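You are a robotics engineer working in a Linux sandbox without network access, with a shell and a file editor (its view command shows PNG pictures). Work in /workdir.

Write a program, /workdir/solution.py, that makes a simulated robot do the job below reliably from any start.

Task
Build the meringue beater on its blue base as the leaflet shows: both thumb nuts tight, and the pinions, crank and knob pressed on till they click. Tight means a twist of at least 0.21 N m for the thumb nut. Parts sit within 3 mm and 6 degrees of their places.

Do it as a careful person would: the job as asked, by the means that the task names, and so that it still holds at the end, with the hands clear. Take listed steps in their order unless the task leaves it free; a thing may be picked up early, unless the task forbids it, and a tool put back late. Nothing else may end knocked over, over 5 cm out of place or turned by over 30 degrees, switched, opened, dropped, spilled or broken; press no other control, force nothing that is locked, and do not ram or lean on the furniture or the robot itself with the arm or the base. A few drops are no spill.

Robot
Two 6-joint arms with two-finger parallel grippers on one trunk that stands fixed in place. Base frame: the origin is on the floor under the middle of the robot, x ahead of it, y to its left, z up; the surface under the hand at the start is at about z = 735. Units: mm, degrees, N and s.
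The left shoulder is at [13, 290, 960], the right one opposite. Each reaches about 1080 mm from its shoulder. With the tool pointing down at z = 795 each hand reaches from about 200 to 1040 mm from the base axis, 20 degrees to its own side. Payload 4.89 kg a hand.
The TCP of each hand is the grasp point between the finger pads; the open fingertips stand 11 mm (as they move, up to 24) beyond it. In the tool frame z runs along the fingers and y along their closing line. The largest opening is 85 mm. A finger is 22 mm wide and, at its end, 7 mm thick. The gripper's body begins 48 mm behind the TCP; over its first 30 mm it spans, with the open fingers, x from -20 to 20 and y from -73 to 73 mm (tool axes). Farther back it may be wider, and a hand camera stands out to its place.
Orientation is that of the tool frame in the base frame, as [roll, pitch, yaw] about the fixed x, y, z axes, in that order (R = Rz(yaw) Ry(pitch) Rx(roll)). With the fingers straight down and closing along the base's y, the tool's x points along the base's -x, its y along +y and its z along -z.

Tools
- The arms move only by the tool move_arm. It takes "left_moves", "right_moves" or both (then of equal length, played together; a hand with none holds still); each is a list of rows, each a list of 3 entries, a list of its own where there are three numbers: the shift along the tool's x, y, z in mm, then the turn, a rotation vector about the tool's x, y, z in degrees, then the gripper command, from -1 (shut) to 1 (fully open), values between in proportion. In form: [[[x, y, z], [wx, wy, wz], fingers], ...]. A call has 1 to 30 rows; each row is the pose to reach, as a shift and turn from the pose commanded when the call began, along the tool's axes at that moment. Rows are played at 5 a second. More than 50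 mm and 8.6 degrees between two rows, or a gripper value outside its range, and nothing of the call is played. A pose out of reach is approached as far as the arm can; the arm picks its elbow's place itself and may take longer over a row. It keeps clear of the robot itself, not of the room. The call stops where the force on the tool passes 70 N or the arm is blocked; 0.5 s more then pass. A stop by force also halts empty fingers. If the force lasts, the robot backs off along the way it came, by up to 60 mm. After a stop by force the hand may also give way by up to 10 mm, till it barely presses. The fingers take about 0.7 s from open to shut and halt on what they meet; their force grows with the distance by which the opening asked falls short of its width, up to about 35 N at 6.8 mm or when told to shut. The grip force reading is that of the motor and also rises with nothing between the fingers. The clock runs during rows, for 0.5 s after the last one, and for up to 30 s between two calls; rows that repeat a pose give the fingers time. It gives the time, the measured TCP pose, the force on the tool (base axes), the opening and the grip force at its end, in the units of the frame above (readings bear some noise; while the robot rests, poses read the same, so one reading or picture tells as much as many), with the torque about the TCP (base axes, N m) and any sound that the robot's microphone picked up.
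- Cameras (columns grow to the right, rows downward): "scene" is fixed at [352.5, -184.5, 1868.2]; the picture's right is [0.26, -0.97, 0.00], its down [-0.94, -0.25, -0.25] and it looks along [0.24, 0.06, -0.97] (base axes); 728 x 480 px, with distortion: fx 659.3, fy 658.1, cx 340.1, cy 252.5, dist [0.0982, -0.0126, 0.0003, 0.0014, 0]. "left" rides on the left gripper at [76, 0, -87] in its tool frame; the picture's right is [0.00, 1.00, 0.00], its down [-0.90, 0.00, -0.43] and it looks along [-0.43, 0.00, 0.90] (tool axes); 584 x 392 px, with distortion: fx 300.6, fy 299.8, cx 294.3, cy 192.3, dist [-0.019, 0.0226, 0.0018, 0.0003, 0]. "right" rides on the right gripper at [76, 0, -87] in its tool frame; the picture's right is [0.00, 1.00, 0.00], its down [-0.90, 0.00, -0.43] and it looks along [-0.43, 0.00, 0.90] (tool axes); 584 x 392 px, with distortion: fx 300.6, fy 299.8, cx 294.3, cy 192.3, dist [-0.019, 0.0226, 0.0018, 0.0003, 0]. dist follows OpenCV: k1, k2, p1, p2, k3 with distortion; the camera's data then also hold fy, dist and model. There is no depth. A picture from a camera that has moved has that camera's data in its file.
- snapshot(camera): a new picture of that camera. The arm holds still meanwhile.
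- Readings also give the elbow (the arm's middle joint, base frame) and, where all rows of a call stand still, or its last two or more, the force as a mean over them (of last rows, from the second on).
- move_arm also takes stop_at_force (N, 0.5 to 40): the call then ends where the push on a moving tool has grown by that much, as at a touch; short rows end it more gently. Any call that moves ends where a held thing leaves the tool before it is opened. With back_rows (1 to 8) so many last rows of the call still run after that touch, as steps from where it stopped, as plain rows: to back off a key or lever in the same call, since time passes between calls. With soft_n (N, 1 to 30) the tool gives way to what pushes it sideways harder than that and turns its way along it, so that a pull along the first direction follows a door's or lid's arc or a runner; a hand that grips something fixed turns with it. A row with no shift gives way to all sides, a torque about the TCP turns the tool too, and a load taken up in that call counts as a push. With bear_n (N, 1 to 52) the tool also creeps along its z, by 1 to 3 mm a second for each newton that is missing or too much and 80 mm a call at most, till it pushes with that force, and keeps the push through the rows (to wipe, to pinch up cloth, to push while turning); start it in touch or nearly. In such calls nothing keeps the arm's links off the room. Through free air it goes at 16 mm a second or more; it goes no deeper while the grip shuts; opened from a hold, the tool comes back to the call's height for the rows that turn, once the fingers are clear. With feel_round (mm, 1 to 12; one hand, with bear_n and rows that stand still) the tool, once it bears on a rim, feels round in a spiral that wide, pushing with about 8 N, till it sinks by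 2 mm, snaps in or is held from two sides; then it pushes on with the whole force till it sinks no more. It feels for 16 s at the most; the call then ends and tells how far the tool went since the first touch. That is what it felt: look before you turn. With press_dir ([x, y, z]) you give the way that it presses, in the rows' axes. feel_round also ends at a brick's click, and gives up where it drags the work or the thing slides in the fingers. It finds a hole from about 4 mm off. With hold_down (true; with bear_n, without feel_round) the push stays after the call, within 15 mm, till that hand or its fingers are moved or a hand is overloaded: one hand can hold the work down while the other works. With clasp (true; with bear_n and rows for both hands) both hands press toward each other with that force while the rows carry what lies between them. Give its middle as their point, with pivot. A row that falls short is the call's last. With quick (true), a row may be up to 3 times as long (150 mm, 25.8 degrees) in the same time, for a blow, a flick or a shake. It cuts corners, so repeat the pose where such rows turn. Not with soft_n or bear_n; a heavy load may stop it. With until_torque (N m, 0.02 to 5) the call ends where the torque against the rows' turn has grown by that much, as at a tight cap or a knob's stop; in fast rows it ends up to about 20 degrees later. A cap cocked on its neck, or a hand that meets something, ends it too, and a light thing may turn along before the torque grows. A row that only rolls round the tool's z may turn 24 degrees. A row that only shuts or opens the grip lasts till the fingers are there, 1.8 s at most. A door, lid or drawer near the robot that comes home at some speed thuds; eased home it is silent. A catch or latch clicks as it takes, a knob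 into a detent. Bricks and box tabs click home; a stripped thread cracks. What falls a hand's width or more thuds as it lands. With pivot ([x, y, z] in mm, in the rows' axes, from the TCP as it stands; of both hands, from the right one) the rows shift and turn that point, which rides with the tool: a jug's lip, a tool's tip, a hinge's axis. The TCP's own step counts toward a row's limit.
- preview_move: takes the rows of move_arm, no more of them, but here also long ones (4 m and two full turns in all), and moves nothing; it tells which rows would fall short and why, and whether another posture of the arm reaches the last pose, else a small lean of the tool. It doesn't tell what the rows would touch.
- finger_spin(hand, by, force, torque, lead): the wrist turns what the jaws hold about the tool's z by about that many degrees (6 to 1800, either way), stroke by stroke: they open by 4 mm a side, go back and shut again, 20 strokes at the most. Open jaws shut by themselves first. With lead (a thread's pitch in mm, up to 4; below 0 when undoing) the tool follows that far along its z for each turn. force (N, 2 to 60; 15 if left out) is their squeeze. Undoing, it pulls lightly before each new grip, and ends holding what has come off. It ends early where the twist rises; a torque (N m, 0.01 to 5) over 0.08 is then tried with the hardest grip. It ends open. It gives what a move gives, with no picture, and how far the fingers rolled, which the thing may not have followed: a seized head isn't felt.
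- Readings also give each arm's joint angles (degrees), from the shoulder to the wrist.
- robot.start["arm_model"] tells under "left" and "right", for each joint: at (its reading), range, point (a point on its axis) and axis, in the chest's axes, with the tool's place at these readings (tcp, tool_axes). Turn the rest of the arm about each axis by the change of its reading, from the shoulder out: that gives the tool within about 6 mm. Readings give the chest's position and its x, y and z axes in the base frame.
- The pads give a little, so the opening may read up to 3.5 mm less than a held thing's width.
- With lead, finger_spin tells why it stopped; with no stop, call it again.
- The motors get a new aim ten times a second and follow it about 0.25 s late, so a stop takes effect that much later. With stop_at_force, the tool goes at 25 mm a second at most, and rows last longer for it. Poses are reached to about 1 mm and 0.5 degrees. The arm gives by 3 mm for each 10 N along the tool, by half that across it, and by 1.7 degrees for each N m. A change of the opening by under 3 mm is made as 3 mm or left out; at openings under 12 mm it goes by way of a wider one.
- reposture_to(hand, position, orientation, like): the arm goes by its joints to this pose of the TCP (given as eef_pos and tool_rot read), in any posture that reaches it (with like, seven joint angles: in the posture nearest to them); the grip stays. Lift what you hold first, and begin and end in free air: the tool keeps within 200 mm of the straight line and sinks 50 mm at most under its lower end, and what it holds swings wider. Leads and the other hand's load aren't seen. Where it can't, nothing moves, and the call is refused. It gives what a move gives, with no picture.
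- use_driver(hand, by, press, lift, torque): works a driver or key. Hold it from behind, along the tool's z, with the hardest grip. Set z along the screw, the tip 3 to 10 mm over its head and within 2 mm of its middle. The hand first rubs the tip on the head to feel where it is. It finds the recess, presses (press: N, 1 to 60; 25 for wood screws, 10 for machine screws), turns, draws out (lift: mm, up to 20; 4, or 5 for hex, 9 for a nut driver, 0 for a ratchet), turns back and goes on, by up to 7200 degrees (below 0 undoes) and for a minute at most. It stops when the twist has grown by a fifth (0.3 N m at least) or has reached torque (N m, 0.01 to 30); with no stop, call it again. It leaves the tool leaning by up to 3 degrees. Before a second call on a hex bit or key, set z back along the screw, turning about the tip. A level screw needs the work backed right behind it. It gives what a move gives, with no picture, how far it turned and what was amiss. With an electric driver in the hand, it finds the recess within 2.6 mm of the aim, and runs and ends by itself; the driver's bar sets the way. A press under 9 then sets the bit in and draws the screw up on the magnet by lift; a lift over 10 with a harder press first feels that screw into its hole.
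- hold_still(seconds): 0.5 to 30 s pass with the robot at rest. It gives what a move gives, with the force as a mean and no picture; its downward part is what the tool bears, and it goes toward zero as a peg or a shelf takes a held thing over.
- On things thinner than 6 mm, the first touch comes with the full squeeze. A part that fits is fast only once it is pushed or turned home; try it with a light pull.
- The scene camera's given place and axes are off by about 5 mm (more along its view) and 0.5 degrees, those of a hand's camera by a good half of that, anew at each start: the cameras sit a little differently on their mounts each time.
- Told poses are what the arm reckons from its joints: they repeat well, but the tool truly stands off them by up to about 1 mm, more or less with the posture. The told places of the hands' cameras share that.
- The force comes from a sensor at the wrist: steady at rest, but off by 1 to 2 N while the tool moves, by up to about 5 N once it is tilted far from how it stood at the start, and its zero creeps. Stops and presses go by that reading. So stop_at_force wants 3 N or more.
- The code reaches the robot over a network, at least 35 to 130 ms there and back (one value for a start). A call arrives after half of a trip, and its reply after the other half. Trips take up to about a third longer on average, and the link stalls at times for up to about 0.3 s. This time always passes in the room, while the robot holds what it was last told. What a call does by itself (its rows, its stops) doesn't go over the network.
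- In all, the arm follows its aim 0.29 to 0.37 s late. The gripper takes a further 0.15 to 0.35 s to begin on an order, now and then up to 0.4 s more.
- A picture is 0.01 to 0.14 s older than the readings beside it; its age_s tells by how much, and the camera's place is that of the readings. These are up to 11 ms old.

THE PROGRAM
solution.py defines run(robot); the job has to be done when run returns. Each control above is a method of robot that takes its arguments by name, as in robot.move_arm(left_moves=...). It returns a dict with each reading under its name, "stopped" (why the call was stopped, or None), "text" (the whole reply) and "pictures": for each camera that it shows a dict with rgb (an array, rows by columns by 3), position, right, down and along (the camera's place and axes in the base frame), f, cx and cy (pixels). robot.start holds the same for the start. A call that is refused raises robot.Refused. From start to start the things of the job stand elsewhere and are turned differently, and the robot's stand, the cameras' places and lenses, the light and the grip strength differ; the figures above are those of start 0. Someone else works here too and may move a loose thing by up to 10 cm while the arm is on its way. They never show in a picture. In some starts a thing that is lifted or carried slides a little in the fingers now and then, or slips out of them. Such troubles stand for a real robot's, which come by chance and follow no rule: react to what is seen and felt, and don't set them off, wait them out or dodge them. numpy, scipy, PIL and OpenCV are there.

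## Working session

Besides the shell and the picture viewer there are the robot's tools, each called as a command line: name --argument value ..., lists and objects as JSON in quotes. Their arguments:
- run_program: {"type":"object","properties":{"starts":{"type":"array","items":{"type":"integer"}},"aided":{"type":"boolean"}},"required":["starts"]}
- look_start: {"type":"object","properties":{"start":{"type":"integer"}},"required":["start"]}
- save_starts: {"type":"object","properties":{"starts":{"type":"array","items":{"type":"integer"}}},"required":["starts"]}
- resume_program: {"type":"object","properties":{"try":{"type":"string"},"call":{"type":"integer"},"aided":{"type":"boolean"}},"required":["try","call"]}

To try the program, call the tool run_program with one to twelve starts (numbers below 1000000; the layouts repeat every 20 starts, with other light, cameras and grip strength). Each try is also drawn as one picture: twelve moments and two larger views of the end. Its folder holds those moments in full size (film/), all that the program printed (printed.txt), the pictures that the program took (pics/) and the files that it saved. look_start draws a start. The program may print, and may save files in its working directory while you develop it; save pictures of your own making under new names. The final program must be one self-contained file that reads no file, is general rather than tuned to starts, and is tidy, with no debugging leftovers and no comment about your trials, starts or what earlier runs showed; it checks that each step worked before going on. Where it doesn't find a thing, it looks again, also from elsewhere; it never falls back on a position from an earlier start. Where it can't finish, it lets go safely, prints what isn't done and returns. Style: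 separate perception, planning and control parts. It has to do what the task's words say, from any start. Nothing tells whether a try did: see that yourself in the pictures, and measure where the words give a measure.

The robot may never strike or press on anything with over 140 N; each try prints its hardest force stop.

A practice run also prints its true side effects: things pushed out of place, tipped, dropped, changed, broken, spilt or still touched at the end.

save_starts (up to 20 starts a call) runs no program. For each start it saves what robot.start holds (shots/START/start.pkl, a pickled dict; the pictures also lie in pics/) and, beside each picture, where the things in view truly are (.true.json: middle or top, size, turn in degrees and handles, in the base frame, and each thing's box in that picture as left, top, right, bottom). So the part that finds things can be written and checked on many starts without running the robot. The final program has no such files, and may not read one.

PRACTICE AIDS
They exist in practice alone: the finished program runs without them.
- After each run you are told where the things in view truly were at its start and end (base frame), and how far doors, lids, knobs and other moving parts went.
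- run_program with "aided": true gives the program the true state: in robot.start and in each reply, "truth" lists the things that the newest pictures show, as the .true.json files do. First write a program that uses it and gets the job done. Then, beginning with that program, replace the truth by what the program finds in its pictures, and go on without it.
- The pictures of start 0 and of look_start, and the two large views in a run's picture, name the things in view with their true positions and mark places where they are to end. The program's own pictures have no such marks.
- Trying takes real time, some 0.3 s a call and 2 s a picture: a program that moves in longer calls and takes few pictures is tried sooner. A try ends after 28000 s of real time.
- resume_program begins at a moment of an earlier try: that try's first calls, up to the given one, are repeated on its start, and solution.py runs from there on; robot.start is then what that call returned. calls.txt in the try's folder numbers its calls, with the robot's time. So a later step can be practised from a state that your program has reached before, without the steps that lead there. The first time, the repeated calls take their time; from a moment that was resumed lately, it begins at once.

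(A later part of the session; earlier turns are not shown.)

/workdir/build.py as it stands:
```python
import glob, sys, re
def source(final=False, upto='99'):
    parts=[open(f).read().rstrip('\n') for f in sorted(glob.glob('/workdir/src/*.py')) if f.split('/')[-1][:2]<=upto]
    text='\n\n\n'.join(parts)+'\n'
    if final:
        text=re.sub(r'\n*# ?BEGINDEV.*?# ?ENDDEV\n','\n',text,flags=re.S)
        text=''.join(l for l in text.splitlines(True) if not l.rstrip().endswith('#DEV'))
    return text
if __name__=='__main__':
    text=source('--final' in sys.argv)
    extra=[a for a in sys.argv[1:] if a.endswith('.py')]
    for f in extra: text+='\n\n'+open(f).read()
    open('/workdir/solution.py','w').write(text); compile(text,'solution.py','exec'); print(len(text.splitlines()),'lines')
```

```bash
cd /workdir; cat src/45_moves.py src/50_control.py
```

```text
# ----------------------------------------------------------------------------
# Planning, part 2: which hand takes a part how, and where it is set down between
# ----------------------------------------------------------------------------

REGRIP_COST = 7.0


@dataclass(eq=False)
class Spot:
    """A pose for a part, and the height from which it is lowered there."""
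    pose: np.ndarray
    rise: float = 20.0
    seat: bool = False
    risk: float = 0.0
    settled: np.ndarray = None      # the pose that it falls into, where that is another one


@dataclass(eq=False)
class Move:
    """One carry of a part."""
    cost: float
    body: Body
    arm: Arm
    grip: Grip
    pick: np.ndarray
    spot: Spot


def cheapest(moves):
    return min((move for move in moves if move and np.isfinite(move.cost)), key=lambda move: move.cost, default=None)


def stance(scene, arm, body, spot, grip, ignore=()):
    """The cost and the tool pose of the best way to hold a part at a spot, or (inf, None)."""
    spins = np.arange(0, 360, 15) if body.kind.round or grip.width == 0 else (0,)
    tools = np.array([spot.pose @ turn(z=spin) for spin in spins]) @ inverse(grip.held)
    lifted = [shift(z=spot.rise * t) @ tools for t in (0.5, 1)]
    usable = arm.reaches(arm.coordinates(tools)) & arm.reaches(arm.coordinates(lifted[1])) & (tools[:, 2, 2] < -0.4)
    tools, lifted = tools[usable], [poses[usable] for poses in lifted]
    if not len(tools):
        return np.inf, None
    ignore = [body, *ignore]
    ways = [(tools @ shift(z=-back), grip.opening) for back in (STRAIGHT / 2, STRAIGHT)]
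    ways += [(arm.nearest(tools @ shift(z=-back)), grip.opening) for back in (2 * STRAIGHT, BACK_OFF)]
    ways += [(tools @ shift(z=fingertip(grip.width) - fingertip(grip.opening)), grip.opening), (tools, grip.width)]
    ways += [(poses, grip.width) for poses in lifted]
    found = np.array([gaps(scene, arm, poses, opening, ignore) for poses, opening in ways])
    things, bench = found[:, 0].min(0), found[:, 1].min(0)
    costs = (arm.effort(arm.coordinates(lifted[1])) + np.degrees(np.arccos(-tools[:, 2, 2].clip(-1, 1))) / 25
             + 8 * np.maximum(1 - things / 14, 0) ** 2 + np.maximum(1 - things / FAR, 0))
    costs[(things < 0.5) | (bench < 0.7)] = np.inf
    if spot.seat:
        costs += grip.lean / 12
    return costs.min(), tools[costs.argmin()]


def lifts_freely(scene, body, ignore=()):
    """Whether no loose part lies on a body, or stands where it would be brushed on the way up."""
    heights = np.r_[6, 12, np.arange(20, 150, 8)]
    points = spread(np.array([shift(z=height) for height in heights]), load_balls(body.kind, body.pose))
    others = [b for b in scene.bodies if b is not body and b not in ignore and b.loose]
    return (gaps_to(others, points, np.zeros(points.shape[1])) > np.where(heights < 20, 0, 4)).all()


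def free_places(scene, body, count=3):
    """Roomy points of the bench, within easy reach of both hands and apart from each other."""
    grid = np.array([(x, y, BENCH_Z) for x in np.arange(360, 900, 20.0) for y in np.arange(-420, 421, 20.0)])
    columns = grid[:, None] + np.outer([4, 12, 20, 50, 120], UP)
    room = scene.bench.to_edge(grid) - 30
    for other in scene.bodies:
        if other is not body:
            room = np.minimum(room, other.distance(columns.reshape(-1, 3)).reshape(len(grid), -1).min(1))
    low, high = body.kind.shape.bounds
    room = room - (high - low)[:2].max() / 2
    merit = np.where(room > 25, np.minimum(room, 90) - 0.12 * norm(grid[:, :2] - (560, 0)), -np.inf)
    places = []
    while len(places) < count and np.isfinite(merit.max()):
        places.append(grid[merit.argmax()])
        merit[norm(grid - places[-1]) < 150] = -np.inf
    return places


def bench_spots(scene, body):
    """Where and how a part could be set down to be taken anew."""
    spots, shape = [], body.kind.shape
    for place, rest in product(free_places(scene, body), body.kind.rests):
        turns = (0,) if body.kind.round and tilt(rest.pose) < 10 else (0, 90, 180, 270)
        for angle, tip in product(turns, rest.tips) if rest.risk is not None else ():
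            settled = shift(*place) @ turn(z=angle) @ rest.pose
            raised = shift(z=-apply(turn(x=tip), shape.skin)[:, 2].min()) @ turn(x=tip)
            spots.append(Spot(settled @ raised, risk=rest.risk, settled=settled if tip else None))
    return spots


def next_move(scene, arms, body, seat, aside=False, ignore=()):
    """The first carry of the cheapest series that brings a part to its seat, or None.
    With `aside`, that first carry ends on the bench."""
    if not lifts_freely(scene, body, ignore):
        return None
    holds = [(arm, grip) for arm in arms for grip in body.kind.grips]

    def table(spot):
        return np.array([stance(scene, arm, body, spot, grip, ignore)[0] + grip.risk / 2 for arm, grip in holds])

    here = Spot(body.pose)
    picks = table(here)
    if not np.isfinite(picks).any():
        return None
    spots, tables, onward = [seat], [table(seat)], np.zeros(1)
    if aside or (picks + tables[0]).min() > REGRIP_COST + 4:
        spots += bench_spots(scene, body)
        tables += [table(spot) for spot in spots[1:]]
        leaving = [t if spot.settled is None else table(Spot(spot.settled)) for t, spot in zip(tables, spots)]
        carries = (np.array(leaving)[:, None] + np.array(tables)).min(2)
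        carries += np.array([REGRIP_COST + spot.risk for spot in spots])[:, None]
        onward = np.r_[0, np.full(len(spots) - 1, 1000.0 if aside else np.inf)]
        for _ in range(2):
            onward = np.minimum(onward, (carries + onward).min(1))
        if aside:
            onward[0] = np.inf
    costs = picks + np.array(tables) + onward[:, None]
    if not np.isfinite(costs).any():
        return None
    spot, hold = np.unravel_index(costs.argmin(), costs.shape)
    arm, grip = holds[hold]
    return Move(costs.min(), body, arm, grip, stance(scene, arm, body, here, grip, ignore)[1], spots[spot])


def blocker(scene, arms, body, seat):
    """The loose part that has to be moved before this one can be brought to its seat, or None."""
    near = [other for other in scene.bodies if other is not body and other.loose]
    near.sort(key=lambda other: other.distance(apply(body.pose, body.kind.shape.skin)).min())
    for count in range(1, 4):
        if next_move(scene, arms, body, seat, ignore=near[:count]):
            return near[count - 1]
    return None


def move_aside(scene, arms, body):
    """A carry that takes a part to a free place on the bench, or None."""
    step = next(step for step in STEPS if step.kind is body.kind)
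    return next_move(scene, arms, body, Spot(scene.base.pose @ shift(*step.seat), step.rise, seat=True), aside=True)


def plan_step(scene, arms, step):
    """The next carry toward a step of the leaflet, or None."""
    seat = Spot(scene.seat(step), step.rise, seat=True)
    parts = [body for body in scene.all(step.kind) if body.loose]
    blockers = filter(None, (blocker(scene, arms, body, seat) for body in parts))
    return (cheapest(next_move(scene, arms, body, seat) for body in parts)
            or cheapest(move_aside(scene, arms, body) for body in blockers))


def hemmed_in(scene, arms):
    """The parts that would be hard to take once the beater has grown beside them."""
    result = []
    for body in scene.bodies:
        turns = [index for index, step in enumerate(STEPS) if step.kind is body.kind]
        if turns and norm((body.middle - scene.base.middle)[:2]) < 220:
            later = copy(scene)
            later.bodies = [other for other in scene.bodies if not other.loose]
            later.bodies += [Body(step.kind, scene.base.pose @ shift(*step.seat)) for step in STEPS[:turns[-1]]]
            if all(stance(later, arm, body, Spot(body.pose), grip)[0] > 8 for arm in arms for grip in body.kind.grips):
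                result.append(body)
    return result


def out_of_reach(arms, base):
    """How far the base's pose puts the farthest press or turn beyond the reach of an upright hand."""
    tools = np.array([base @ shift(*step.seat) @ shift(z=step.rise + 2) @ inverse(grip.held)
                      for step in STEPS for grip in (step.press, step.screw) if grip])
    return np.min([norm(arm.coordinates(tools)[:, 1:3]) - arm.STRETCH for arm in arms], axis=0).max()


def tow_goal(scene, arms):
    """The nearest pose of the base in which all of the beater is within reach."""
    for distance, angle in product(range(4, 150, 2), (0, 15, -15, 30, -30, 45, -45)):
        goal = shift(*apply(turn(z=angle), (-distance, 0, 0))) @ scene.base.pose
        if out_of_reach(arms, goal) < -3:
            break
    return goal


def plan_tow(scene, arms, goal):
    """A pull on the post that is farthest from its place at the goal, or on the leading one; or None."""
    base, moves = scene.base, []
    for arm, grip in product(arms, BASE.grips):
        post, tool = apply(base.pose, grip.point), base.pose @ inverse(grip.held)
        way = (apply(goal, grip.point) - post) * (1, 1, 0)
        spot = Spot(shift(*way) @ base.pose, rise=0)
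        if abs(tool[:3, 1] @ unit(way)) > 0.8 and gaps(scene, arm, tool[None], grip.opening)[0] > 2:
            cost = stance(scene, arm, base, Spot(base.pose), grip)[0] + stance(scene, arm, base, spot, grip)[0]
            moves.append(Move(cost - norm(way) - 0.1 * (post - base.middle) @ unit(way), base, arm, grip, tool, spot))
    return cheapest(moves)


def plan_finish(scene, arms, step):
    """The arm and the tool pose with which a step's part is pressed or screwed, or None."""
    body, grip, moves = scene.built[step.name], step.press or step.screw, []
    spot = Spot(shift(*body.pose[:3, 3]) @ turn(z=heading(body.pose)))
    for arm in arms:
        cost, tool = stance(scene, arm, body, spot, grip, [scene.built.get(step.host)])
        moves.append(Move(cost, body, arm, grip, tool, spot))
    return cheapest(moves)
# ----------------------------------------------------------------------------
# Control: one arm with its gripper and camera
# ----------------------------------------------------------------------------

ROWS_PER_CALL = 30
TOUCH = 6.0                 # N; a guarded move ends at this push
PRESS_FORCES = (20, 30, 40, 47, 52)
NUT_TORQUE, NUT_PITCH = 0.3, 1.25


class Trouble(Exception):
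    """Something did not go as planned."""


class Hand:
    def __init__(self, robot, name, side):
        self.robot, self.name, self.arm = robot, name, Arm(side)
        self.mount, self.mount_quality = NOMINAL_MOUNT, 0.0
        self.load = self.grip = self.held = None
        self.clicks = 0
        self.read(robot.start)
        self.opening = FULL_OPENING

    def read(self, reply):
        angles = reply[f'{self.name}_tool_rot']
        self.tool = pose(reply[f'{self.name}_eef_pos'], Rotation.from_euler('xyz', angles, degrees=True).as_matrix())
        self.width = reply[f'{self.name}_width']
        self.force = np.array(reply[f'{self.name}_ft_force'])
        self.stopped = reply.get('stopped')
        self.clicks += any(sound in str(reply.get('heard')) for sound in ('snap', 'click'))
        if self.load:
            self.load.pose = self.tool @ self.held

    def holds(self, grip):
        return max(grip.width - 4, 1) < self.width < grip.width + 3

    def play(self, poses, **options):
        """Moves through closely spaced poses. Returns whether it got to the last one."""
        fingers = float(np.clip(2 * self.opening / FULL_OPENING - 1, -1, 1))
        for first in range(0, len(poses), ROWS_PER_CALL):
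            steps = [inverse(self.tool) @ T for T in poses[first:first + ROWS_PER_CALL]]
            rows = [[step[:3, 3].tolist(), rotation_vector(step).tolist(), fingers] for step in steps]
            self.read(self.robot.move_arm(**{f'{self.name}_moves': rows}, **options))
            if self.load and not self.holds(self.grip):
                raise Trouble(f'the {self.load.kind.name} slipped out of the fingers')
            if self.stopped:
                return False
        return True

    def rows_to(self, target, step):
        way = inverse(self.tool) @ target
        count = int(max(norm(way[:3, 3]) / step, norm(rotation_vector(way)) / ROW_TURN)) + 1
        return [blend(self.tool, target, (k + 1) / count) for k in range(count)]

    def off(self, target):
        return norm((target - self.tool)[:3, 3])

    def follow(self, rows):
        """Moves through rows that should touch nothing."""
        if not self.play(rows + rows[-1:]) or self.off(rows[-1]) > 4:
            raise Trouble(f'the {self.name} hand was held up on its way')

    def move(self, target, step=8.0):
        self.follow(self.rows_to(target, step))

    def feel(self, target, step=4.0, force=TOUCH):
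        """Moves straight toward a pose until it touches something. Returns how far short it stays."""
        self.play(self.rows_to(target, step) + [target], stop_at_force=force)
        return self.off(target)

    def bear(self, force, rows=6, **options):
        """Pushes straight down with a force."""
        self.play([self.tool] * rows, bear_n=force, press_dir=(-UP @ self.tool[:3, :3]).tolist(), **options)

    def set_jaws(self, opening):
        if abs(opening - self.opening) > 1:
            self.opening = opening
            self.play([self.tool] * 3)

    def take(self, body, grip):
        """Shuts the fingers on a body, which centres it between them."""
        x, _, z = apply(inverse(self.tool) @ body.pose, grip.point) - apply(grip.held, grip.point)
        self.set_jaws(0)
        if not self.holds(grip):
            raise Trouble(f'the fingers missed the {body.kind.name}')
        self.load, self.grip, self.held = body, grip, shift(x, 0, z) @ grip.held

    def let_go(self):
        self.load = None
        self.set_jaws(self.grip.opening)

    def press_home(self):
        """Pushes harder and harder until something clicks. Returns whether it did."""
        clicks = self.clicks
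        for force in PRESS_FORCES:
            if self.clicks == clicks:
                self.bear(force, rows=8)
        return self.clicks > clicks

    def spin(self, degrees):
        """Screws down what lies between the fingers. Returns whether it came tight."""
        self.read(self.robot.finger_spin(hand=self.name, by=degrees, force=15, torque=NUT_TORQUE, lead=NUT_PITCH))
        self.opening = self.width
        return 'torque' in (self.stopped or '')

    def shoot(self):
        data = self.robot.snapshot(camera=self.name)['pictures'][self.name]
        return Picture(data, self.tool, self.mount, self.width)

    def calibrate(self, pictures):
        """Learns how the camera sits from pictures of the open hand, and returns them corrected."""
        mount, quality = find_mount([picture.data for picture in pictures])
        if quality > self.mount_quality:
            self.mount, self.mount_quality = mount, quality
        return [Picture(picture.data, picture.tool, self.mount, picture.opening) for picture in pictures]
```

```bash
cd /workdir; cat src/60_job.py hooks.py
```

```text
# ----------------------------------------------------------------------------
# The job: look, take, set in, check
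# ----------------------------------------------------------------------------

SURVEY_X, SURVEY_Y, SURVEY_Z = (400, 620, 840), 230, 1060
ATTEMPTS = 12


class Job:
    def __init__(self, robot):
        self.robot, self.scene = robot, Scene()
        self.hands = [Hand(robot, 'left', 1), Hand(robot, 'right', -1)]
        self.arms = [hand.arm for hand in self.hands]
        self.surveys = 0
        self.done = []

    # -- getting about --

    def hand_of(self, move):
        return self.hands[self.arms.index(move.arm)]

    def travel(self, hand, goal, opening):
        if opening < hand.opening:
            hand.set_jaws(opening)
        rows = route(self.scene, hand.arm, hand.tool, goal, hand.width, hand.load, hand.held)
        if rows is None:
            raise Trouble(f'the {hand.name} hand has no free way')
        hand.follow(rows)
        hand.set_jaws(opening)

    def park(self, hand):
        home = shift(310, 450 * hand.arm.side, 1080) @ turn(y=180)
        if hand.off(home) > 10:
            self.travel(hand, home, FULL_OPENING)

    def go(self, hand, goal, opening):
        """Brings a hand to a pose, once the other one is out of its way."""
        for other in self.hands:
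            if other is not hand:
                self.park(other)
        self.travel(hand, goal, opening)

    def back_off(self, hand):
        """Draws the open hand back along its fingers."""
        away = hand.arm.backed_off(hand.tool)
        hand.play(hand.rows_to(hand.arm.nearest(hand.tool @ shift(z=-STRAIGHT)), 5))
        hand.move(away, 12)

    # -- looking --

    def look(self, body, distance, hand=None, count=1):
        """Pictures of a body from about that distance, from different sides."""
        marks = apply(body.pose, body.kind.shape.skin[::len(body.kind.shape.skin) // 30 + 1])
        ignore = self.scene.beater if body.built_in else [body]
        options = [(cost, each, tool) for each in ([hand] if hand else self.hands)
                   for cost, tool in viewpoints(self.scene, each.arm, body.middle, distance, marks, ignore)]
        pictures = []
        for _, each, tool in sorted(options, key=lambda option: option[0]):
            eye = (tool @ each.mount)[:3, 3]
            if len(pictures) < count and all(norm(eye - picture.eye) > 0.4 * distance for picture in pictures):
                if route(self.scene, each.arm, each.tool, tool, FULL_OPENING):
                    self.go(each, tool, FULL_OPENING)
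                    pictures.append(each.shoot())
        if not pictures:
            raise Trouble(f'no camera gets a view of the {body.kind.name}')
        return pictures

    def locate(self, body, hand=None):
        """Looks closely at a body on the bench, and round about if it has gone. Returns the pictures."""
        near = 130 + 0.55 * body.kind.shape.size
        for distance, count in ((near, 2), (300, 2), (near, 2)):
            pictures = self.look(body, distance, hand, count)
            T, before = find_near(self.scene, body, pictures, self.scene.others(body)), body.middle
            if T is not None:
                self.scene.put(body, T)
                if distance == near and norm(body.middle - before) < 40:
                    return pictures
            elif distance != near:
                break
        self.scene.forget(body)
        raise Trouble(f'the {body.kind.name} is not where it was')

    def bench_pictures(self):
        """Pictures of the whole bench from above, with the hands turned differently each time."""
        roll, pictures = (0, 60, -60)[self.surveys % 3], []
        self.surveys += 1
        for hand in self.hands:
            shots = []
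            for x in SURVEY_X:
                tool = shift(x, SURVEY_Y * hand.arm.side, SURVEY_Z) @ turn(z=roll * hand.arm.side) @ turn(y=180)
                self.go(hand, hand.arm.nearest(tool), FULL_OPENING)
                shots.append(hand.shoot())
            pictures += hand.calibrate(shots)
        return pictures

    def survey(self):
        """Looks for everything that is lacking."""
        scene = self.scene
        scene.floor = BENCH_Z + scene.unknown_height()
        try:
            pictures = self.bench_pictures()
            for body in take_stock(scene, pictures):
                if scene.lacks(body.kind) and not overlaps(body, scene.bodies):
                    T = find_near(scene, body, self.look(body, 230, count=2), scene.bodies)
                    if T is not None:
                        scene.put(body, T)
        finally:
            scene.floor = BENCH_Z
        return pictures

    def find_beater(self, hand=None):
        """Finds the beater after it has been moved."""
        pictures = self.look(self.scene.base, 330, hand, count=2)
        if not (track_beater(self.scene, pictures) or find_beater(self.scene, pictures)):
            raise Trouble('the beater is not where it was')
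        return pictures

    def sight(self, hand, step=None):
        """Checks, from where the hand is, how its load and the beater stand."""
        picture, scene = hand.shoot(), self.scene
        if hand.load:
            hand.held = seen_in_hand(picture, hand.load.kind, hand.held, hand.grip.point)
            hand.load.pose = hand.tool @ hand.held
        if step and not track_beater(scene, [picture], scene.built.get(step.host)):
            if not find_beater(scene, [picture]):
                raise Trouble('the beater is not where it was')
        return picture

    # -- handling --

    def grasp(self, hand, move):
        """Finds the body of a planned move precisely and shuts the hand on it."""
        scene, body, grip = self.scene, move.body, move.grip
        pictures = self.locate(body, hand)
        pick = stance(scene, hand.arm, body, Spot(body.pose), grip)[1]
        if pick is None or body.loose and not lifts_freely(scene, body):
            raise Trouble(f'the {body.kind.name} cannot be taken that way')
        self.go(hand, hand.arm.backed_off(pick), grip.opening)
        motion = refit_loose(scene, body, hand.shoot(), pictures)
        if motion is None:
            raise Trouble(f'the {body.kind.name} has moved')
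        body.pose, pick = motion @ body.pose, motion @ pick
        self.close_in(hand, pick, grip)
        hand.take(body, grip.spun(inverse(pick) @ body.pose))

    def close_in(self, hand, tool, grip):
        """Brings the open fingers round a part, feeling its way."""
        hand.grip = grip
        if hand.feel(tool @ shift(z=-STRAIGHT), 5) > 3 or hand.feel(tool, 3) > 2.5:
            raise Trouble('the fingers met something on their way in')

    def carry(self, move, step=None):
        """Takes a part and sets it down on the bench or into the beater."""
        hand = self.hand_of(move)
        self.grasp(hand, move)
        hand.move(hand.arm.nearest(shift(z=20) @ hand.tool), 4)
        if move.spot.seat:
            self.set_in(hand, step)
        else:
            self.set_down(hand, move.spot)

    def hover(self, hand, spot, height):
        """Brings the load over a spot. Returns the turn about its axis with which it goes there."""
        tool = stance(self.scene, hand.arm, hand.load, spot, hand.grip)[1]
        if tool is None:
            raise Trouble(f'the {hand.load.kind.name} cannot be set down that way')
        aim = tool @ hand.grip.held
        self.go(hand, hand.arm.nearest(shift(z=height) @ aim @ inverse(hand.held)), 0)
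        return inverse(spot.pose) @ aim

    def set_down(self, hand, spot):
        body = hand.load
        aim = spot.pose @ self.hover(hand, spot, 45)
        self.sight(hand)
        hand.feel(shift(z=8) @ aim @ inverse(hand.held), 5)
        hand.feel(shift(z=-3) @ aim @ inverse(hand.held), 1.5, 4)
        if body.pose[2, 3] > aim[2, 3] + 12:
            raise Trouble('something lies where the part was to be set down')
        hand.let_go()
        self.scene.put(body, aim if spot.settled is None else spot.settled)
        self.back_off(hand)

    def set_in(self, hand, step):
        """Lowers the held part onto its seat and lets go of it."""
        scene, body = self.scene, hand.load
        for _ in range(3):
            seat = scene.seat(step)
            spin = self.hover(hand, Spot(seat, step.rise, seat=True), max(step.rise + 22, 205 - step.seat[2]))
            self.sight(hand, step)
            if norm((scene.seat(step) - seat)[:3, 3]) < 10:
                break
        for _ in range(3):
            if self.lower(hand, step, spin):
                break
        else:
            raise Trouble(f'the {step.name} does not go in')
        hand.let_go()
        scene.build_in(step, body)
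        self.back_off(hand)

    def lower(self, hand, step, spin):
        """One go at sinking the held part from just above the beater. Returns whether it sank."""
        def tool(height):
            return shift(z=height) @ self.scene.seat(step) @ spin @ inverse(hand.held)

        def sunk():
            return (hand.load.pose - self.scene.seat(step))[2, 3] < step.slack

        hand.feel(tool(step.rise), 5)
        self.sight(hand, step)
        hand.feel(tool(step.rise - 3))
        hand.feel(tool(-3), 2 if step.rise < 70 else 4)
        if not sunk():
            hand.bear(10)
        if not sunk():
            hand.bear(10, feel_round=3)
        if not sunk():
            hand.feel(shift(z=step.rise - (hand.load.pose - self.scene.seat(step))[2, 3]) @ hand.tool, 3, 15)
        return sunk()

    def check_seated(self, hand, step, slack):
        """Looks whether a step's part sits in its place, at most `slack` too high."""
        scene, body = self.scene, self.scene.built[step.name]
        if seated(scene, step, [hand.shoot()], slack):
            return
        pictures = self.look(body, 150 + 0.55 * body.kind.shape.size, hand, count=2)
        if not track_beater(scene, pictures):
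            pictures = self.find_beater(hand)
        if not seated(scene, step, pictures, slack):
            scene.take_out(step)
            raise Trouble(f'the {step.name} does not sit in its place')

    def reach_for(self, step):
        """Brings a hand to just above a step's part. Returns the hand and its pose on the part."""
        body = self.scene.built[step.name]
        move = plan_finish(self.scene, self.arms, step)
        if move is None:
            raise Trouble(f'no hand reaches the {step.name}')
        hand, before = self.hand_of(move), body.pose
        self.go(hand, hand.arm.backed_off(move.pick), move.grip.opening)
        self.sight(hand, step)
        if norm((body.pose - before)[:3, 3]) > 10:
            raise Trouble('the beater has moved')
        return hand, shift(*(body.pose - before)[:3, 3]) @ move.pick

    def press(self, step):
        hand, tool = self.reach_for(step)
        hand.feel(tool @ shift(z=-10), 5)
        hand.feel(tool @ shift(z=6), 1.5)
        if hand.off(tool) > 5:
            raise Trouble(f'the fingertips missed the {step.name}')
        clicked = hand.press_home()
        self.back_off(hand)
        if not clicked:
            raise Trouble(f'the {step.name} did not click')
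        return hand

    def screw(self, step):
        hand, tool = self.reach_for(step)
        self.close_in(hand, tool, step.screw)
        for _ in range(6):
            tight = hand.spin(720)
            if tight:
                break
        body = self.scene.built[step.name]
        body.pose = shift(z=(hand.tool - tool)[2, 3]) @ body.pose
        self.back_off(hand)
        if not tight:
            raise Trouble(f'the {step.name} did not come tight')
        return hand

    # -- the steps --

    def take_stock(self):
        """Finds all things, and which side of the base is its front."""
        pictures = self.survey()
        for _ in range(2):
            if any(self.scene.lacks(kind) for kind in SEARCH_ORDER):
                pictures += self.survey()
        if self.scene.lacks(BASE):
            raise Trouble('the base is not to be found')
        base = self.scene.base
        evidence = front_evidence(base, pictures, self.scene.others(base))
        if abs(evidence) < 0.2:
            evidence += front_evidence(base, self.look(base, 240, count=3), self.scene.others(base))
        if evidence < 0:
            base.pose = base.pose @ turn(z=180)

    def bring_within_reach(self):
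        """Draws the base nearer where the hands could not press or screw on it."""
        scene = self.scene
        goal = tow_goal(scene, self.arms)
        for _ in range(5):
            move = out_of_reach(self.arms, scene.base.pose) > 0 and plan_tow(scene, self.arms, goal)
            if not move:
                break
            hand, way = self.hand_of(move), (move.spot.pose - scene.base.pose)[:3, 3]
            self.grasp(hand, move)
            hand.feel(shift(*way) @ hand.tool, 2, 35)
            hand.let_go()
            self.back_off(hand)
            self.find_beater(hand)

    def make_room(self):
        """Moves the parts that the growing beater would hem in."""
        for body in hemmed_in(self.scene, self.arms):
            move = move_aside(self.scene, self.arms, body)
            if move:
                self.carry(move)

    def fit_part(self, step):
        """Does one step of the leaflet."""
        scene = self.scene
        for _ in range(6):
            if step.name in scene.built:
                break
            move = plan_step(scene, self.arms, step)
            if move is None and scene.lacks(step.kind):
                self.survey()
            elif move is None:
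                self.locate(next(body for body in scene.all(step.kind) if body.loose))
            else:
                self.carry(move, step)
                if move.spot.seat:
                    self.check_seated(self.hand_of(move), step, step.slack + 1)
        if step.name not in scene.built:
            raise Trouble(f'the {step.kind.name} cannot be found or taken')
        if step.press or step.screw:
            self.check_seated(self.press(step) if step.press else self.screw(step), step, 2)
        self.done.append(step)

    def recover(self):
        """Leaves both hands empty and clear of things."""
        for hand in self.hands:
            body = hand.load
            if body and body.loose and hand.holds(hand.grip):
                hand.feel(hand.arm.nearest(shift(z=25) @ hand.tool), 4, 15)
                for spot in bench_spots(self.scene, body):
                    if hand.load and stance(self.scene, hand.arm, body, spot, hand.grip)[1] is not None:
                        self.set_down(hand, spot)
            if hand.load:
                hand.let_go()
                self.scene.put(body, fallen(body))
            if min(gaps(self.scene, hand.arm, hand.tool[None], hand.width))[0] < 15:
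                if hand.grip:
                    hand.set_jaws(max(hand.grip.opening, hand.opening))
                self.back_off(hand)
            if body and body.loose:
                self.locate(body, hand)

    def persist(self, action, *arguments):
        """Tries an action again and again, tidying up after each trouble."""
        for attempt in range(ATTEMPTS):
            try:
                if attempt:
                    self.recover()
                return action(*arguments)
            except (Trouble, self.robot.Refused) as trouble:
                reason = str(trouble)
                print(f'Trouble: {reason}')
        raise Trouble(reason)

    def build(self):
        for preparation in (self.take_stock, self.bring_within_reach, self.make_room):
            self.persist(preparation)
        for step in STEPS:
            self.persist(self.fit_part, step)

    def stand_clear(self):
        self.recover()
        for hand in self.hands:
            self.park(hand)


def run(robot):
    job = Job(robot)
    for stage in (job.build, lambda: job.persist(job.stand_clear)):
        try:
            stage()
        except Trouble as trouble:
            print(f'Gave up: {trouble}')
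    missing = [step.name for step in STEPS if step not in job.done]
    print(f'Not done: {", ".join(missing)}.' if missing else 'The beater is built.')
# ---- dev instrumentation (appended by build.py; never in the final file)
import pickle, time as _time, os, traceback
np.set_printoptions(precision=1,suppress=True,linewidth=200)
_log=open('log.txt','w'); _S={'t':0,'n':0,'job':None}
def log(*a): print(f"{_S['t']:6.1f}",*a,file=_log,flush=True)
def _wrap(owner,name,after=None,before=None):
    f=getattr(owner,name) if owner else globals()[name]
    def g(*a,**k):
        c=before(*a,**k) if before else None
        r=f(*a,**k)
        if after: after(r,c,*a,**k)
        return r
    setattr(owner,name,g) if owner else globals().__setitem__(name,g)
def _pz(T): return f"{T[:3,3]-(0,0,735)} h{heading(T):.1f} t{tilt(T):.1f}"
def _read(r,c,h,reply):
    _S['t']=reply['time']; h.reply=reply
    if reply.get('heard'): log('   HEARD',reply['heard'])
    s=reply.get('stopped')
    if s and 'changed by as much' not in s: log('   STOP',s[:160],reply.get('stops so far',''))
    if s and h.load and h.load.kind is BASE: log('   tow stop',h.tool[:3,3],h.force,h.width)
    if 'fingers rolled' in reply: log('   spun',reply['fingers rolled'],reply.get('strokes'),h.tool[:3,3],rotation_vector(h.tool@turn(y=180)))
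_wrap(Hand,'read',_read)
def _st(h): return f"{h.name[0]} {h.tool[:3,3]} w{h.width} F{h.force}"+(f" load {_pz(h.load.pose)}" if h.load else '')
_wrap(Hand,'feel',lambda r,c,h,*a,**k: h.stopped and log(f'   touch short {r:.1f}',_st(h)))
_wrap(Hand,'bear',lambda r,c,h,f,*a,**k: log(f'   bear {f} {k}',_st(h),h.reply['text'].split('\n')[-1][:150] if 'feel_round' in k else ''))
_wrap(Hand,'play',lambda r,c,h,poses,**k: not k and h.off(poses[-1])>3 and log('   OFF',(poses[-1]-h.tool)[:3,3],h.tool[:3,3],len(poses),h.reply['text'][-200:].replace('\n','|')))
_wrap(Hand,'take',lambda r,c,h,b,g: log(f'  took {b.kind.name} lean {g.lean}',_st(h)))
_wrap(Hand,'let_go',before=lambda h: log('  let go',_st(h)))
_wrap(Hand,'calibrate',lambda r,c,h,p: log('mount',h.name,h.mount[:3,3],round(h.mount_quality,2)))
def _shoot(h):
    r=h.robot.snapshot(camera=h.name); d=r['pictures'][h.name]; p=Picture(d,h.tool,h.mount,h.width); p.n=_S['n']; _S['n']+=1
    sc=_S['job'].scene; _S['truth']=r.get('truth')
    pickle.dump({'png':cv2.imencode('.png',d['rgb'])[1],'data':{k:v for k,v in d.items() if k!='rgb'},'tool':h.tool,'mount':h.mount,'width':h.width,'hand':h.name,'t':_S['t'],'truth':r.get('truth'),
      'bodies':[(b.kind.name,b.pose,b.built_in) for b in sc.bodies],'built':{k:sc.bodies.index(b) for k,b in sc.built.items()},'bench':(sc.bench.low,sc.bench.high),'load':sc.bodies.index(h.load) if h.load else None,'held':h.held},open(f'p{p.n:03d}.pkl','wb'))
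    _S['last']=p.n; return p
Hand.shoot=_shoot
def _P(): return f"p{_S['last']}"
_wrap(None,'detect',lambda r,c,o,k,others: log(f'   {_P()} detect',k.name,' '.join(f'{s:.2f}/{support(k,T,nearest_pictures(o.pictures,Body(k,T),others),others):.2f}@{Body(k,T).middle[0]:.0f},{Body(k,T).middle[1]:.0f}' for s,T in r[:3])))
_wrap(None,'refit_loose',lambda r,c,sc,b,*a: log(f'   {_P()} refit',None if r is None else f'{apply(r,b.middle)-b.middle} {rotation_vector(r)}',_pz(b.pose)))
_wrap(None,'seen_in_hand',lambda r,c,p,k,held,pt: log(f'   {_P()} in hand',apply(r,pt)-apply(held,pt),rotation_vector(r@inverse(held)),f'sup {support(k,p.tool@r,[p]):.2f}'))
_wrap(None,'track_beater',lambda r,c,sc,p,host=None: log(f'   {_P()} track',r,_pz(sc.base.pose),('host '+_pz(inverse(sc.base.pose@shift(z=-735))@host.pose)) if host else ''))
_wrap(None,'find_beater',lambda r,c,sc,p: log(f'   {_P()} FIND BEATER',r,_pz(sc.base.pose)))
def _seated(r,c,sc,st,p,slack):
    b=sc.built[st.name]; log(f'  {_P()} seated',st.name,bool(r),(b.pose-sc.seat(st))[:3,3],f'tilt {tilt(b.pose):.1f} yaw {wrap(heading(b.pose)-heading(sc.base.pose)):.1f} sup {support(b.kind,b.pose,p,sc.others(b)):.2f} col {colour_share(sc,b,p):.2f}')
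_wrap(None,'seated',_seated)
_wrap(None,'front_evidence',lambda r,c,*a: log('front',round(r,2)))
_wrap(None,'plan_tow',lambda r,c,sc,arms,goal: log('TOW',round(out_of_reach(arms,sc.base.pose),1),r and ((r.spot.pose-sc.base.pose)[:3,3],r.grip.point)))
_wrap(Job,'__init__',lambda r,c,j,robot: _S.update(job=j))
_wrap(Job,'carry',before=lambda j,m,*a: log(f"CARRY {m.body.kind.name} {'LR'[m.arm.side<0]} lean {m.grip.lean} cost {m.cost:.0f} from {m.body.middle[:2]} to",'seat' if m.spot.seat else _pz(m.spot.pose)))
_wrap(Job,'press',before=lambda j,s: log('PRESS',s.name))
_wrap(Job,'screw',before=lambda j,s: log('SCREW',s.name))
_wrap(Job,'recover',before=lambda j: log('recover'))
_wrap(Trouble,'__init__',before=lambda e,m: log('TROUBLE',m))
_run=run
def run(robot):
    t=_time.process_time()
    try: _run(robot)
    except Exception: log(traceback.format_exc()); print(traceback.format_exc()[-700:])
    print(f"sim {_S['t']:.0f}s cpu {_time.process_time()-t:.0f}s pics {_S['n']}"); log('END')
```

```bash
cd /workdir; cut -c1-220 runs/014_start13/log.txt | head -150
```

```text
   7.9 mount left [ 76.6  -2.6 -90.6] 0.98
  17.8 mount right [ 75.3  -0.1 -83.4] 0.96
  17.8    p5 detect leaflet 1.37/0.87@1051,-40 0.89/0.38@1040,-39 0.67/0.24@747,-73
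  17.8    p5 detect base 1.58/0.75@844,-87 0.67/0.18@896,-92 0.67/0.23@877,-279
  17.8    p5 detect deck 1.59/0.77@890,-285 1.05/0.48@890,-285
  17.8    p5 detect rack 1.33/0.68@835,306 0.59/0.19@835,275 0.54/0.17@835,338
  17.8    p5 detect seal 1.48/0.70@894,135
  17.8    p5 detect gear 0.96/0.16@747,-485
  17.8    p5 detect bridge 1.77/0.88@770,-297 1.07/0.49@770,-297 1.03/0.44@780,-299
  17.8    p5 detect jar 0.87/0.44@715,114
  17.8    p5 detect nut 1.56/0.79@663,-28 1.55/0.77@651,-301 0.75/0.18@538,-102
  17.8    p5 detect pinion 1.07/0.24@639,-89 1.05/0.26@909,43
  17.8    p5 detect whisk 1.67/0.72@612,213 1.04/0.47@880,88 1.00/0.45@880,88
  17.8    p5 detect crank 1.31/0.50@533,-124 1.16/0.45@1124,158 1.13/0.36@1119,163
  17.8    p5 detect block 1.78/0.61@687,-225
  17.8    p5 detect knob 1.01/0.38@713,340 1.01/0.38@713,340 0.72/0.22@700,338
  17.8 front 0.48
  17.8 TOW 39.0 (array([-42.5, -11.4,   0. ]), (82.0, 0, 42))
  49.3    p7 detect base 1.65/0.72@844,-87 0.71/0.17@894,-92 0.62/0.12@791,-81
  58.7    p8 refit [0.  0.1 0.5] [-0.1  0.   0. ] [843.9 -86.7   0.1] h174.2 t0.0
  65.2   took base lean 44 r [760.8 -91.4 791.3] w14.1 F[ 0.1 -2.5  0.4] load [843.9 -86.7   0.6] h174.2 t0.1
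  70.7   let go r [ 721.7 -103.   791.3] w14.1 F[ 9.7 -1.6  0.4] load [805.1 -99.2   1.4] h173.8 t0.6
  74.2    OFF [ 3.4 -0.1  0.5] [ 716.8 -116.6  805.2] 4 |right_elbow: [350.0, -411.8, 1270.8]|right joints allow a turn about the tool's z of: [250.0, -90.0]|chest position: [0.1, -0.1, 959.9]|chest axes: [[1.0, 0.0, 0.0
  85.7    p10 track True [805.6 -94.7  -0.2] h176.8 t0.0 
  85.7 TOW 2.8 (array([-3.9,  0.5,  0. ]), (82.0, 0, 42))
  94.1    p12 detect base 1.65/0.71@806,-92 0.68/0.14@858,-94
  94.1 TROUBLE the base cannot be taken that way
  94.1 recover
  94.1 TOW 4.8 (array([-10.,   0.,   0.]), (-82.0, 0, 42))
 103.3    p14 detect base 1.65/0.70@806,-92 0.69/0.14@858,-93
 113.0    p15 refit [-0.1  0.1  0.3] [-0.  0.  0.] [805.6 -92.    0. ] h-1.1 t0.0
 119.9   took base lean 44 r [ 723.4 -103.1  790.3] w14.1 F[-0.9 -3.   0.5] load [805.4 -91.9   0.3] h-1.1 t0.1
 121.8   let go r [ 716.4 -104.1  790.1] w14.1 F[ 9.9 -2.9  0.7] load [798.9 -93.8   0.5] h-1.6 t0.2
 125.5    OFF [ 3.  -1.   0.5] [ 713. -117.  804.] 5 |right_elbow: [349.9, -412.0, 1270.1]|right joints allow a turn about the tool's z of: [260.0, -80.0]|chest position: [0.1, -0.1, 959.9]|chest axes: [[1.0, 0.0, 0.0], 
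 137.0    p17 track True [799.2 -92.5   0.1] h-0.7 t0.0 
 137.0 CARRY jar R lean 0 cost 2 from [714.9 113.6] to seat
 146.6    p19 detect jar 0.89/0.47@716,113
 153.5    p20 refit [-0.1 -0.1  0.2] [-0.1 -0.2 -1.3] [715.9 113.4   0.2] h-1.3 t0.1
 160.4   took jar lean 0 r [700.9  67.4 845.5] w4.2 F[ 0.6 -0.2  0.5] load [716.  113.3   0.4] h-2.6 t0.2
 165.6    p21 in hand [ 1.  -0.3  1.3] [ 0.  -0.  -0.1] sup 0.44
 165.6    p21 track True [798.9 -92.5  -0. ] h-0.7 t0.0 
 174.4    p22 in hand [ 0.3 -0.4 -1.5] [ 0.2 -0.  -0. ] sup 0.43
 174.4    p22 track True [799.1 -92.7   0.2] h-0.7 t0.0 
 178.0    touch short 3.7 r [ 799.8 -140.3  860.5] w4.2 F[-0.5  0.2 -2. ] load [799.3 -92.1  16.2] h14.4 t0.4
 178.0   let go r [ 799.8 -140.3  860.5] w4.2 F[-0.5  0.2 -2. ] load [799.3 -92.1  16.2] h14.4 t0.4
 183.0   p23 seated jar True [0.7 0.3 0.6] tilt 0.4 yaw 15.4 sup 0.42 col 1.00
 183.0 CARRY whisk L lean 87 cost 26 from [879.7  87.9] to [609.9  20.   13.4] h180.0 t86.7
 203.6    p25 detect whisk 1.16/0.64@880,88 1.08/0.61@880,88 0.34/0.02@880,88
 208.6    p26 refit [-0.  -0.  -0.2] [0.3 0.4 0.2] [908.  151.5  14.8] h-116.7 t87.3
 215.1   took whisk lean 87 l [872.8  70.9 766.2] w4.6 F[ 0.2 -0.1  0.2] load [907.8 151.6  14.8] h-127.9 t87.4
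 221.6    p27 in hand [-0.  -0.   0.7] [-0.   0.1 -0. ] sup 0.63
 226.6    touch short 3.1 l [523.1  19.8 766.4] w4.6 F[-0.4  0.4  1.2] load [610.8  19.6  13.2] h-178.5 t86.6
 226.6   let go l [523.1  19.8 766.4] w4.6 F[-0.4  0.4  1.2] load [610.8  19.6  13.2] h-178.5 t86.6
 231.3 CARRY seal L lean 0 cost 9 from [894.3 135.3] to seat
 243.7    p29 detect seal 1.85/0.89@895,135
 247.1    p30 refit [-0.  0. -0.] [-0.1 -0.1 -3. ] [894.7 135.   -0.1] h-0.0 t0.1
 253.8   took seal lean 0 l [858.5 103.5 762.2] w8.7 F[-0.1 -0.3  0.4] load [894.6 135.   -0.1] h-3.0 t0.3
 260.0    p31 in hand [ 0.3 -0.1 -0.4] [-0.1  2.2 -0. ] sup 0.68
 260.0    p31 track True [798.7 -92.4  -0.5] h-0.7 t0.0 host [ 1.5  0.8 15.7] h15.4 t0.4
 264.0    p32 in hand [-0.1 -0.  -0. ] [-0.1 -0.   0. ] sup 0.71
 264.0    p32 track True [798.7 -92.6  -0.4] h-0.7 t0.0 host [ 1.3  0.8 15.8] h15.3 t0.6
 267.4    touch short 6.9 l [758.8 -64.8 885.4] w8.7 F[-0.3 -0.1  0.9] load [800.1 -90.2 123.6] h-75.4 t0.1
 267.4   let go l [758.8 -64.8 885.4] w8.7 F[-0.3 -0.1  0.9] load [800.1 -90.2 123.6] h-75.4 t0.1
 272.1   p33 seated seal True [0.6 1.  4.6] tilt 1.0 yaw -74.8 sup 0.82 col 0.61
 272.1 CARRY deck R lean 0 cost 3 from [ 889.9 -284.7] to seat
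 289.8    p35 detect deck 1.74/0.86@890,-285 1.09/0.48@890,-285
 295.3    p36 refit [ 0.   0.1 -0.1] [ 0.1  0.2 -0. ] [ 890.2 -284.7   -0.2] h-89.9 t0.0
 302.0   took deck lean 0 r [ 878.6 -283.9  761.1] w14.4 F[-0.3  0.1  0.2] load [ 890.2 -284.5   -0.3] h-89.9 t0.2
 308.4    p37 in hand [-0.9  0.  -0.2] [ 0.  -0.2 -0. ] sup 0.68
 308.4    p37 track True [799.1 -92.4  -0.1] h-0.6 t0.0 
 310.4    p38 in hand [-0.  0. -0.] [ 0.  -0.1  0. ] sup 0.67
 310.4    p38 track True [799.3 -92.5  -0. ] h-0.7 t0.0 
 318.3    touch short 9.0 r [ 799.4 -104.3  899. ] w14.4 F[-0.8  0.5  0.1] load [799.5 -91.9 137.9] h-0.7 t0.1
 320.1    bear 10 {} r [ 799.3 -104.6  898.3] w14.4 F[-2.9  0.   7.7] load [799.6 -92.4 137.2] h-0.7 t0.6 
 325.8    STOP stopped in row 6 (right hand): it sank and bears again, or is held from two sides; the commanded pose is now the measured one 
 325.8    bear 10 {'feel_round': 3} r [ 798.  -105.   897.8] w14.4 F[ 0.5  0.9 -1.5] load [798.6 -92.6 136.8] h-0.7 t1.1 stopped in row 6 (right hand): it sank and bears again, or is held from two sides; the commanded po
 331.7    p39 in hand [-0.3 -0.2  1.3] [-0.2  1.3  0.2] sup 0.64
 331.7    p39 track True [799.2 -92.3  -0.1] h-0.7 t0.0 
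 339.8    touch short 7.2 r [ 798.4 -105.2  898.4] w14.4 F[-0.9  0.8  0.9] load [798.8 -92.1 136. ] h-0.7 t0.3
 341.6    bear 10 {} r [ 798.4 -105.1  898. ] w14.4 F[-1.9  0.4  7.4] load [798.8 -92.1 135.6] h-0.7 t0.5 
 341.6   let go r [ 798.4 -105.1  898. ] w14.4 F[-1.9  0.4  7.4] load [798.8 -92.1 135.6] h-0.7 t0.5
 345.8    OFF [-0.1  1.6  4.9] [ 798.4 -106.7  913.1] 5 |right_elbow: [360.0, -343.1, 1251.0]|right joints allow a turn about the tool's z of: [250.0, -90.0]|chest position: [0.1, -0.1, 959.9]|chest axes: [[1.0, 0.0, 0.0
 347.4   p40 seated deck True [-0.5 -0.6  3.9] tilt 2.4 yaw -0.1 sup 0.68 col 0.66
 347.4 CARRY whisk R lean 0 cost 6 from [611.6 213.3] to seat
 364.4    p42 detect whisk 1.75/0.82@612,213 0.41/0.17@550,33 0.40/-0.01@729,298
 370.7    p43 refit [ 0.  -0.   0.4] [0.  0.  0.2] [611.7 213.3   0.5] h-0.4 t0.0
 377.2   took whisk lean 0 r [612.3 213.1 885.1] w8.0 F[-0.1  0.2  0.4] load [611.7 213.3   0.9] h-0.3 t0.0
 383.0    p44 in hand [-0.2  0.   0.5] [ 0.  -1.5  0. ] sup 0.53
 383.0    p44 track True [799.5 -92.3  -0.6] h-0.6 t0.0 host [ -0.3  -0.6 135.8] h-0.1 t2.4
 386.5    p45 in hand [-0.2 -0.   0.4] [-0.  -0.2 -0. ] sup 0.54
 386.5    p45 track True [799.1 -92.4  -0.2] h-0.6 t0.0 host [ -0.2  -0.5 135.7] h-0.1 t2.3
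 394.3    touch short 16.0 r [ 777.3 -108.4  922.3] w8.0 F[-0.1  0.3 -0.3] load [ 776.8 -109.4   37.3] h29.6 t0.3
 396.1    bear 10 {} r [ 777.4 -108.7  921.7] w8.0 F[0.7 1.  8.8] load [ 777.5 -109.6   36.7] h29.6 t0.2 
 407.4    STOP stopped in row 6 (right hand): it sank and bears again, or is held from two sides; the commanded pose is now the measured one 
 407.4    bear 10 {'feel_round': 3} r [ 778.  -104.5  912.7] w7.6 F[-0.3  0.3  1.7] load [ 777.9 -103.9   27.7] h28.7 t0.4 stopped in row 6 (right hand): it sank and bears again, or is held from two sides; the commanded 
 417.9    p46 in hand [ 0.8 -0.  -0.5] [ 0.  -3.3  0. ] sup 0.59
 417.9    p46 track True [799.2 -92.3  -0.1] h-0.5 t0.0 host [ -0.1  -0.6 135.6] h-0.1 t2.2
 425.9    touch short 15.1 r [ 778.1 -107.   921. ] w7.6 F[-0.3  0.2 -0.4] load [ 777.8 -109.5   36.6] h29.7 t0.1
 427.7    bear 10 {} r [ 778.  -106.3  920.1] w7.6 F[-0.2  1.   8.9] load [ 778.4 -109.    35.7] h29.6 t0.4 
 432.6    STOP stopped in row 6 (right hand): it sank and bears again, or is held from two sides; the commanded pose is now the measured one 
 432.6    bear 10 {'feel_round': 3} r [ 777.6 -102.7  912. ] w7.6 F[-0.3 -0.1  1.1] load [ 776.7 -101.2   27.6] h29.5 t1.4 stopped in row 6 (right hand): it sank and bears again, or is held from two sides; the commanded 
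 443.1    p47 in hand [ 0.3  0.  -0.1] [ 0.  -3.2  0. ] sup 0.61
 443.1    p47 track True [798.9 -92.1  -0.2] h-0.5 t0.0 host [ -0.2  -0.6 135.6] h-0.1 t2.2
 445.4    touch short 122.4 r [ 778.  -104.7 1027.8] w7.6 F[ 0.1  0.5 -0.2] load [ 776.9 -107.8  143.7] h29.5 t0.1
 447.3    bear 10 {} r [ 778.3 -104.5 1027.6] w7.6 F[-0.3  1.5  9.3] load [ 777.8 -107.5  143.5] h29.4 t0.2 
 464.1    bear 10 {'feel_round': 3} r [ 773.4 -108.  1023.9] w7.6 F[1.2 0.  5.3] load [ 773.5 -111.7  139.8] h29.5 t0.4 chest axes: [[1.0, 0.0, 0.0001], [0.0, 1.0, 0.0], [-0.0001, 0.0, 1.0]]
 465.6 TROUBLE the left whisk does not go in
 465.6 recover
 471.6    p48 in hand [ 0.3  0.  -0.4] [-0.  -2.8 -0. ] sup 0.59
 476.6   let go r [543.3 143.2 882.2] w7.6 F[0.2 0.3 2.1] load [540.9 140.   -1.3] h-0.2 t0.3
 478.3    HEARD thud
 489.3    p50 detect whisk 1.24/0.64@591,197 1.24/0.63@591,196 0.65/0.13@685,247
 498.0    p52 detect whisk 1.17/0.54@591,196 1.16/0.54@591,196 0.50/0.04@730,277
 506.5    p54 detect whisk 1.23/0.63@591,196 1.22/0.62@591,196 0.43/0.11@682,253
 506.5 CARRY whisk L lean 30 cost 14 from [540.  20.] to seat
 528.8    p56 detect whisk 1.21/0.64@541,21 1.21/0.64@541,21 1.15/0.64@541,21
 534.6    OFF [  0.2  -0.4 -15.4] [411.   32.6 814.5] 12 [-151.9, -241.0, 1282.0]|left joints allow a turn about the tool's z of: [30.0, -310.0]|chest position: [0.1, -0.2, 959.9]|chest axes: [[1.0, 0.0, -0.0001], [0.0, 
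 534.6 TROUBLE the left hand was held up on its way
 534.6 recover
 534.6 CARRY whisk L lean 30 cost 14 from [540.6  21.3] to seat
 553.6    p58 detect whisk 1.21/0.64@541,21 1.20/0.64@540,21 1.14/0.64@540,21
 559.5    OFF [  0.   -0.9 -15.8] [411.   33.  814.6] 12 elbow: [-151.9, -241.0, 1282.0]|left joints allow a turn about the tool's z of: [30.0, -310.0]|chest position: [0.1, -0.2, 959.9]|chest axes: [[1.0, 0.0, 0.0], [0.
 559.5 TROUBLE the left hand was held up on its way
 559.5 recover
 559.5 CARRY whisk L lean 30 cost 14 from [540.5  21.3] to seat
 578.8    p60 detect whisk 1.20/0.63@540,21 1.20/0.63@540,21 1.14/0.63@540,21
 584.9    OFF [  0.5  -0.5 -16.5] [410.5  32.4 814.6] 12 elbow: [-151.9, -241.0, 1282.0]|left joints allow a turn about the tool's z of: [30.0, -310.0]|chest position: [0.1, -0.2, 959.9]|chest axes: [[1.0, 0.0, 0.0], [0.
 584.9 TROUBLE the left hand was held up on its way
 584.9 recover
 584.9 CARRY whisk L lean 30 cost 14 from [540.4  21. ] to seat
 603.9    p62 detect whisk 1.22/0.64@541,21 1.21/0.64@540,21 1.15/0.64@540,21
 609.7    OFF [ -0.4  -1.1 -15.9] [411.4  33.1 814.6] 12 elbow: [-151.9, -241.0, 1282.0]|left joints allow a turn about the tool's z of: [30.0, -310.0]|chest position: [0.1, -0.2, 959.9]|chest axes: [[1.0, 0.0, 0.0], [0.
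 609.7 TROUBLE the left hand was held up on its way
 609.7 recover
 609.7 CARRY whisk L lean 30 cost 14 from [540.5  21.1] to seat
 628.9    p64 detect whisk 1.20/0.63@540,21 1.19/0.63@540,21 1.14/0.63@540,21
 634.8    OFF [  0.8  -0.7 -17.2] [410.2  32.9 815.8] 12 |right_elbow: [-151.9, -241.0, 1282.0]|left joints allow a turn about the tool's z of: [30.0, -310.0]|chest position: [0.1, -0.1, 959.9]|chest axes: [[1.0, 0.0, 0.
 634.8 TROUBLE the left hand was held up on its way
 634.8 recover
 634.8 CARRY whisk L lean 30 cost 14 from [540.5  21. ] to seat
 654.0    p66 detect whisk 1.20/0.63@541,21 1.20/0.63@541,21 1.14/0.63@541,21
 659.7    OFF [  0.3  -0.4 -16.7] [410.8  32.3 815.3] 12 elbow: [-151.9, -241.0, 1282.0]|left joints allow a turn about the tool's z of: [30.0, -310.0]|chest position: [0.1, -0.1, 959.9]|chest axes: [[1.0, 0.0, -0.0001],
 659.7 TROUBLE the left hand was held up on its way
 659.7 recover
 659.7 CARRY whisk L lean 30 cost 14 from [540.7  21. ] to seat
 678.8    p68 detect whisk 1.20/0.62@541,21 1.19/0.63@541,21 1.14/0.63@541,21
 684.8    OFF [  0.1  -1.  -14.9] [410.9  33.1 813.8] 12 elbow: [-151.9, -241.0, 1282.0]|left joints allow a turn about the tool's z of: [30.0, -310.0]|chest position: [0.2, -0.1, 959.9]|chest axes: [[1.0, 0.0, -0.0001],
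 684.8 TROUBLE the left hand was held up on its way
 684.8 recover
 684.8 CARRY whisk L lean 30 cost 14 from [540.6  21.1] to seat
```

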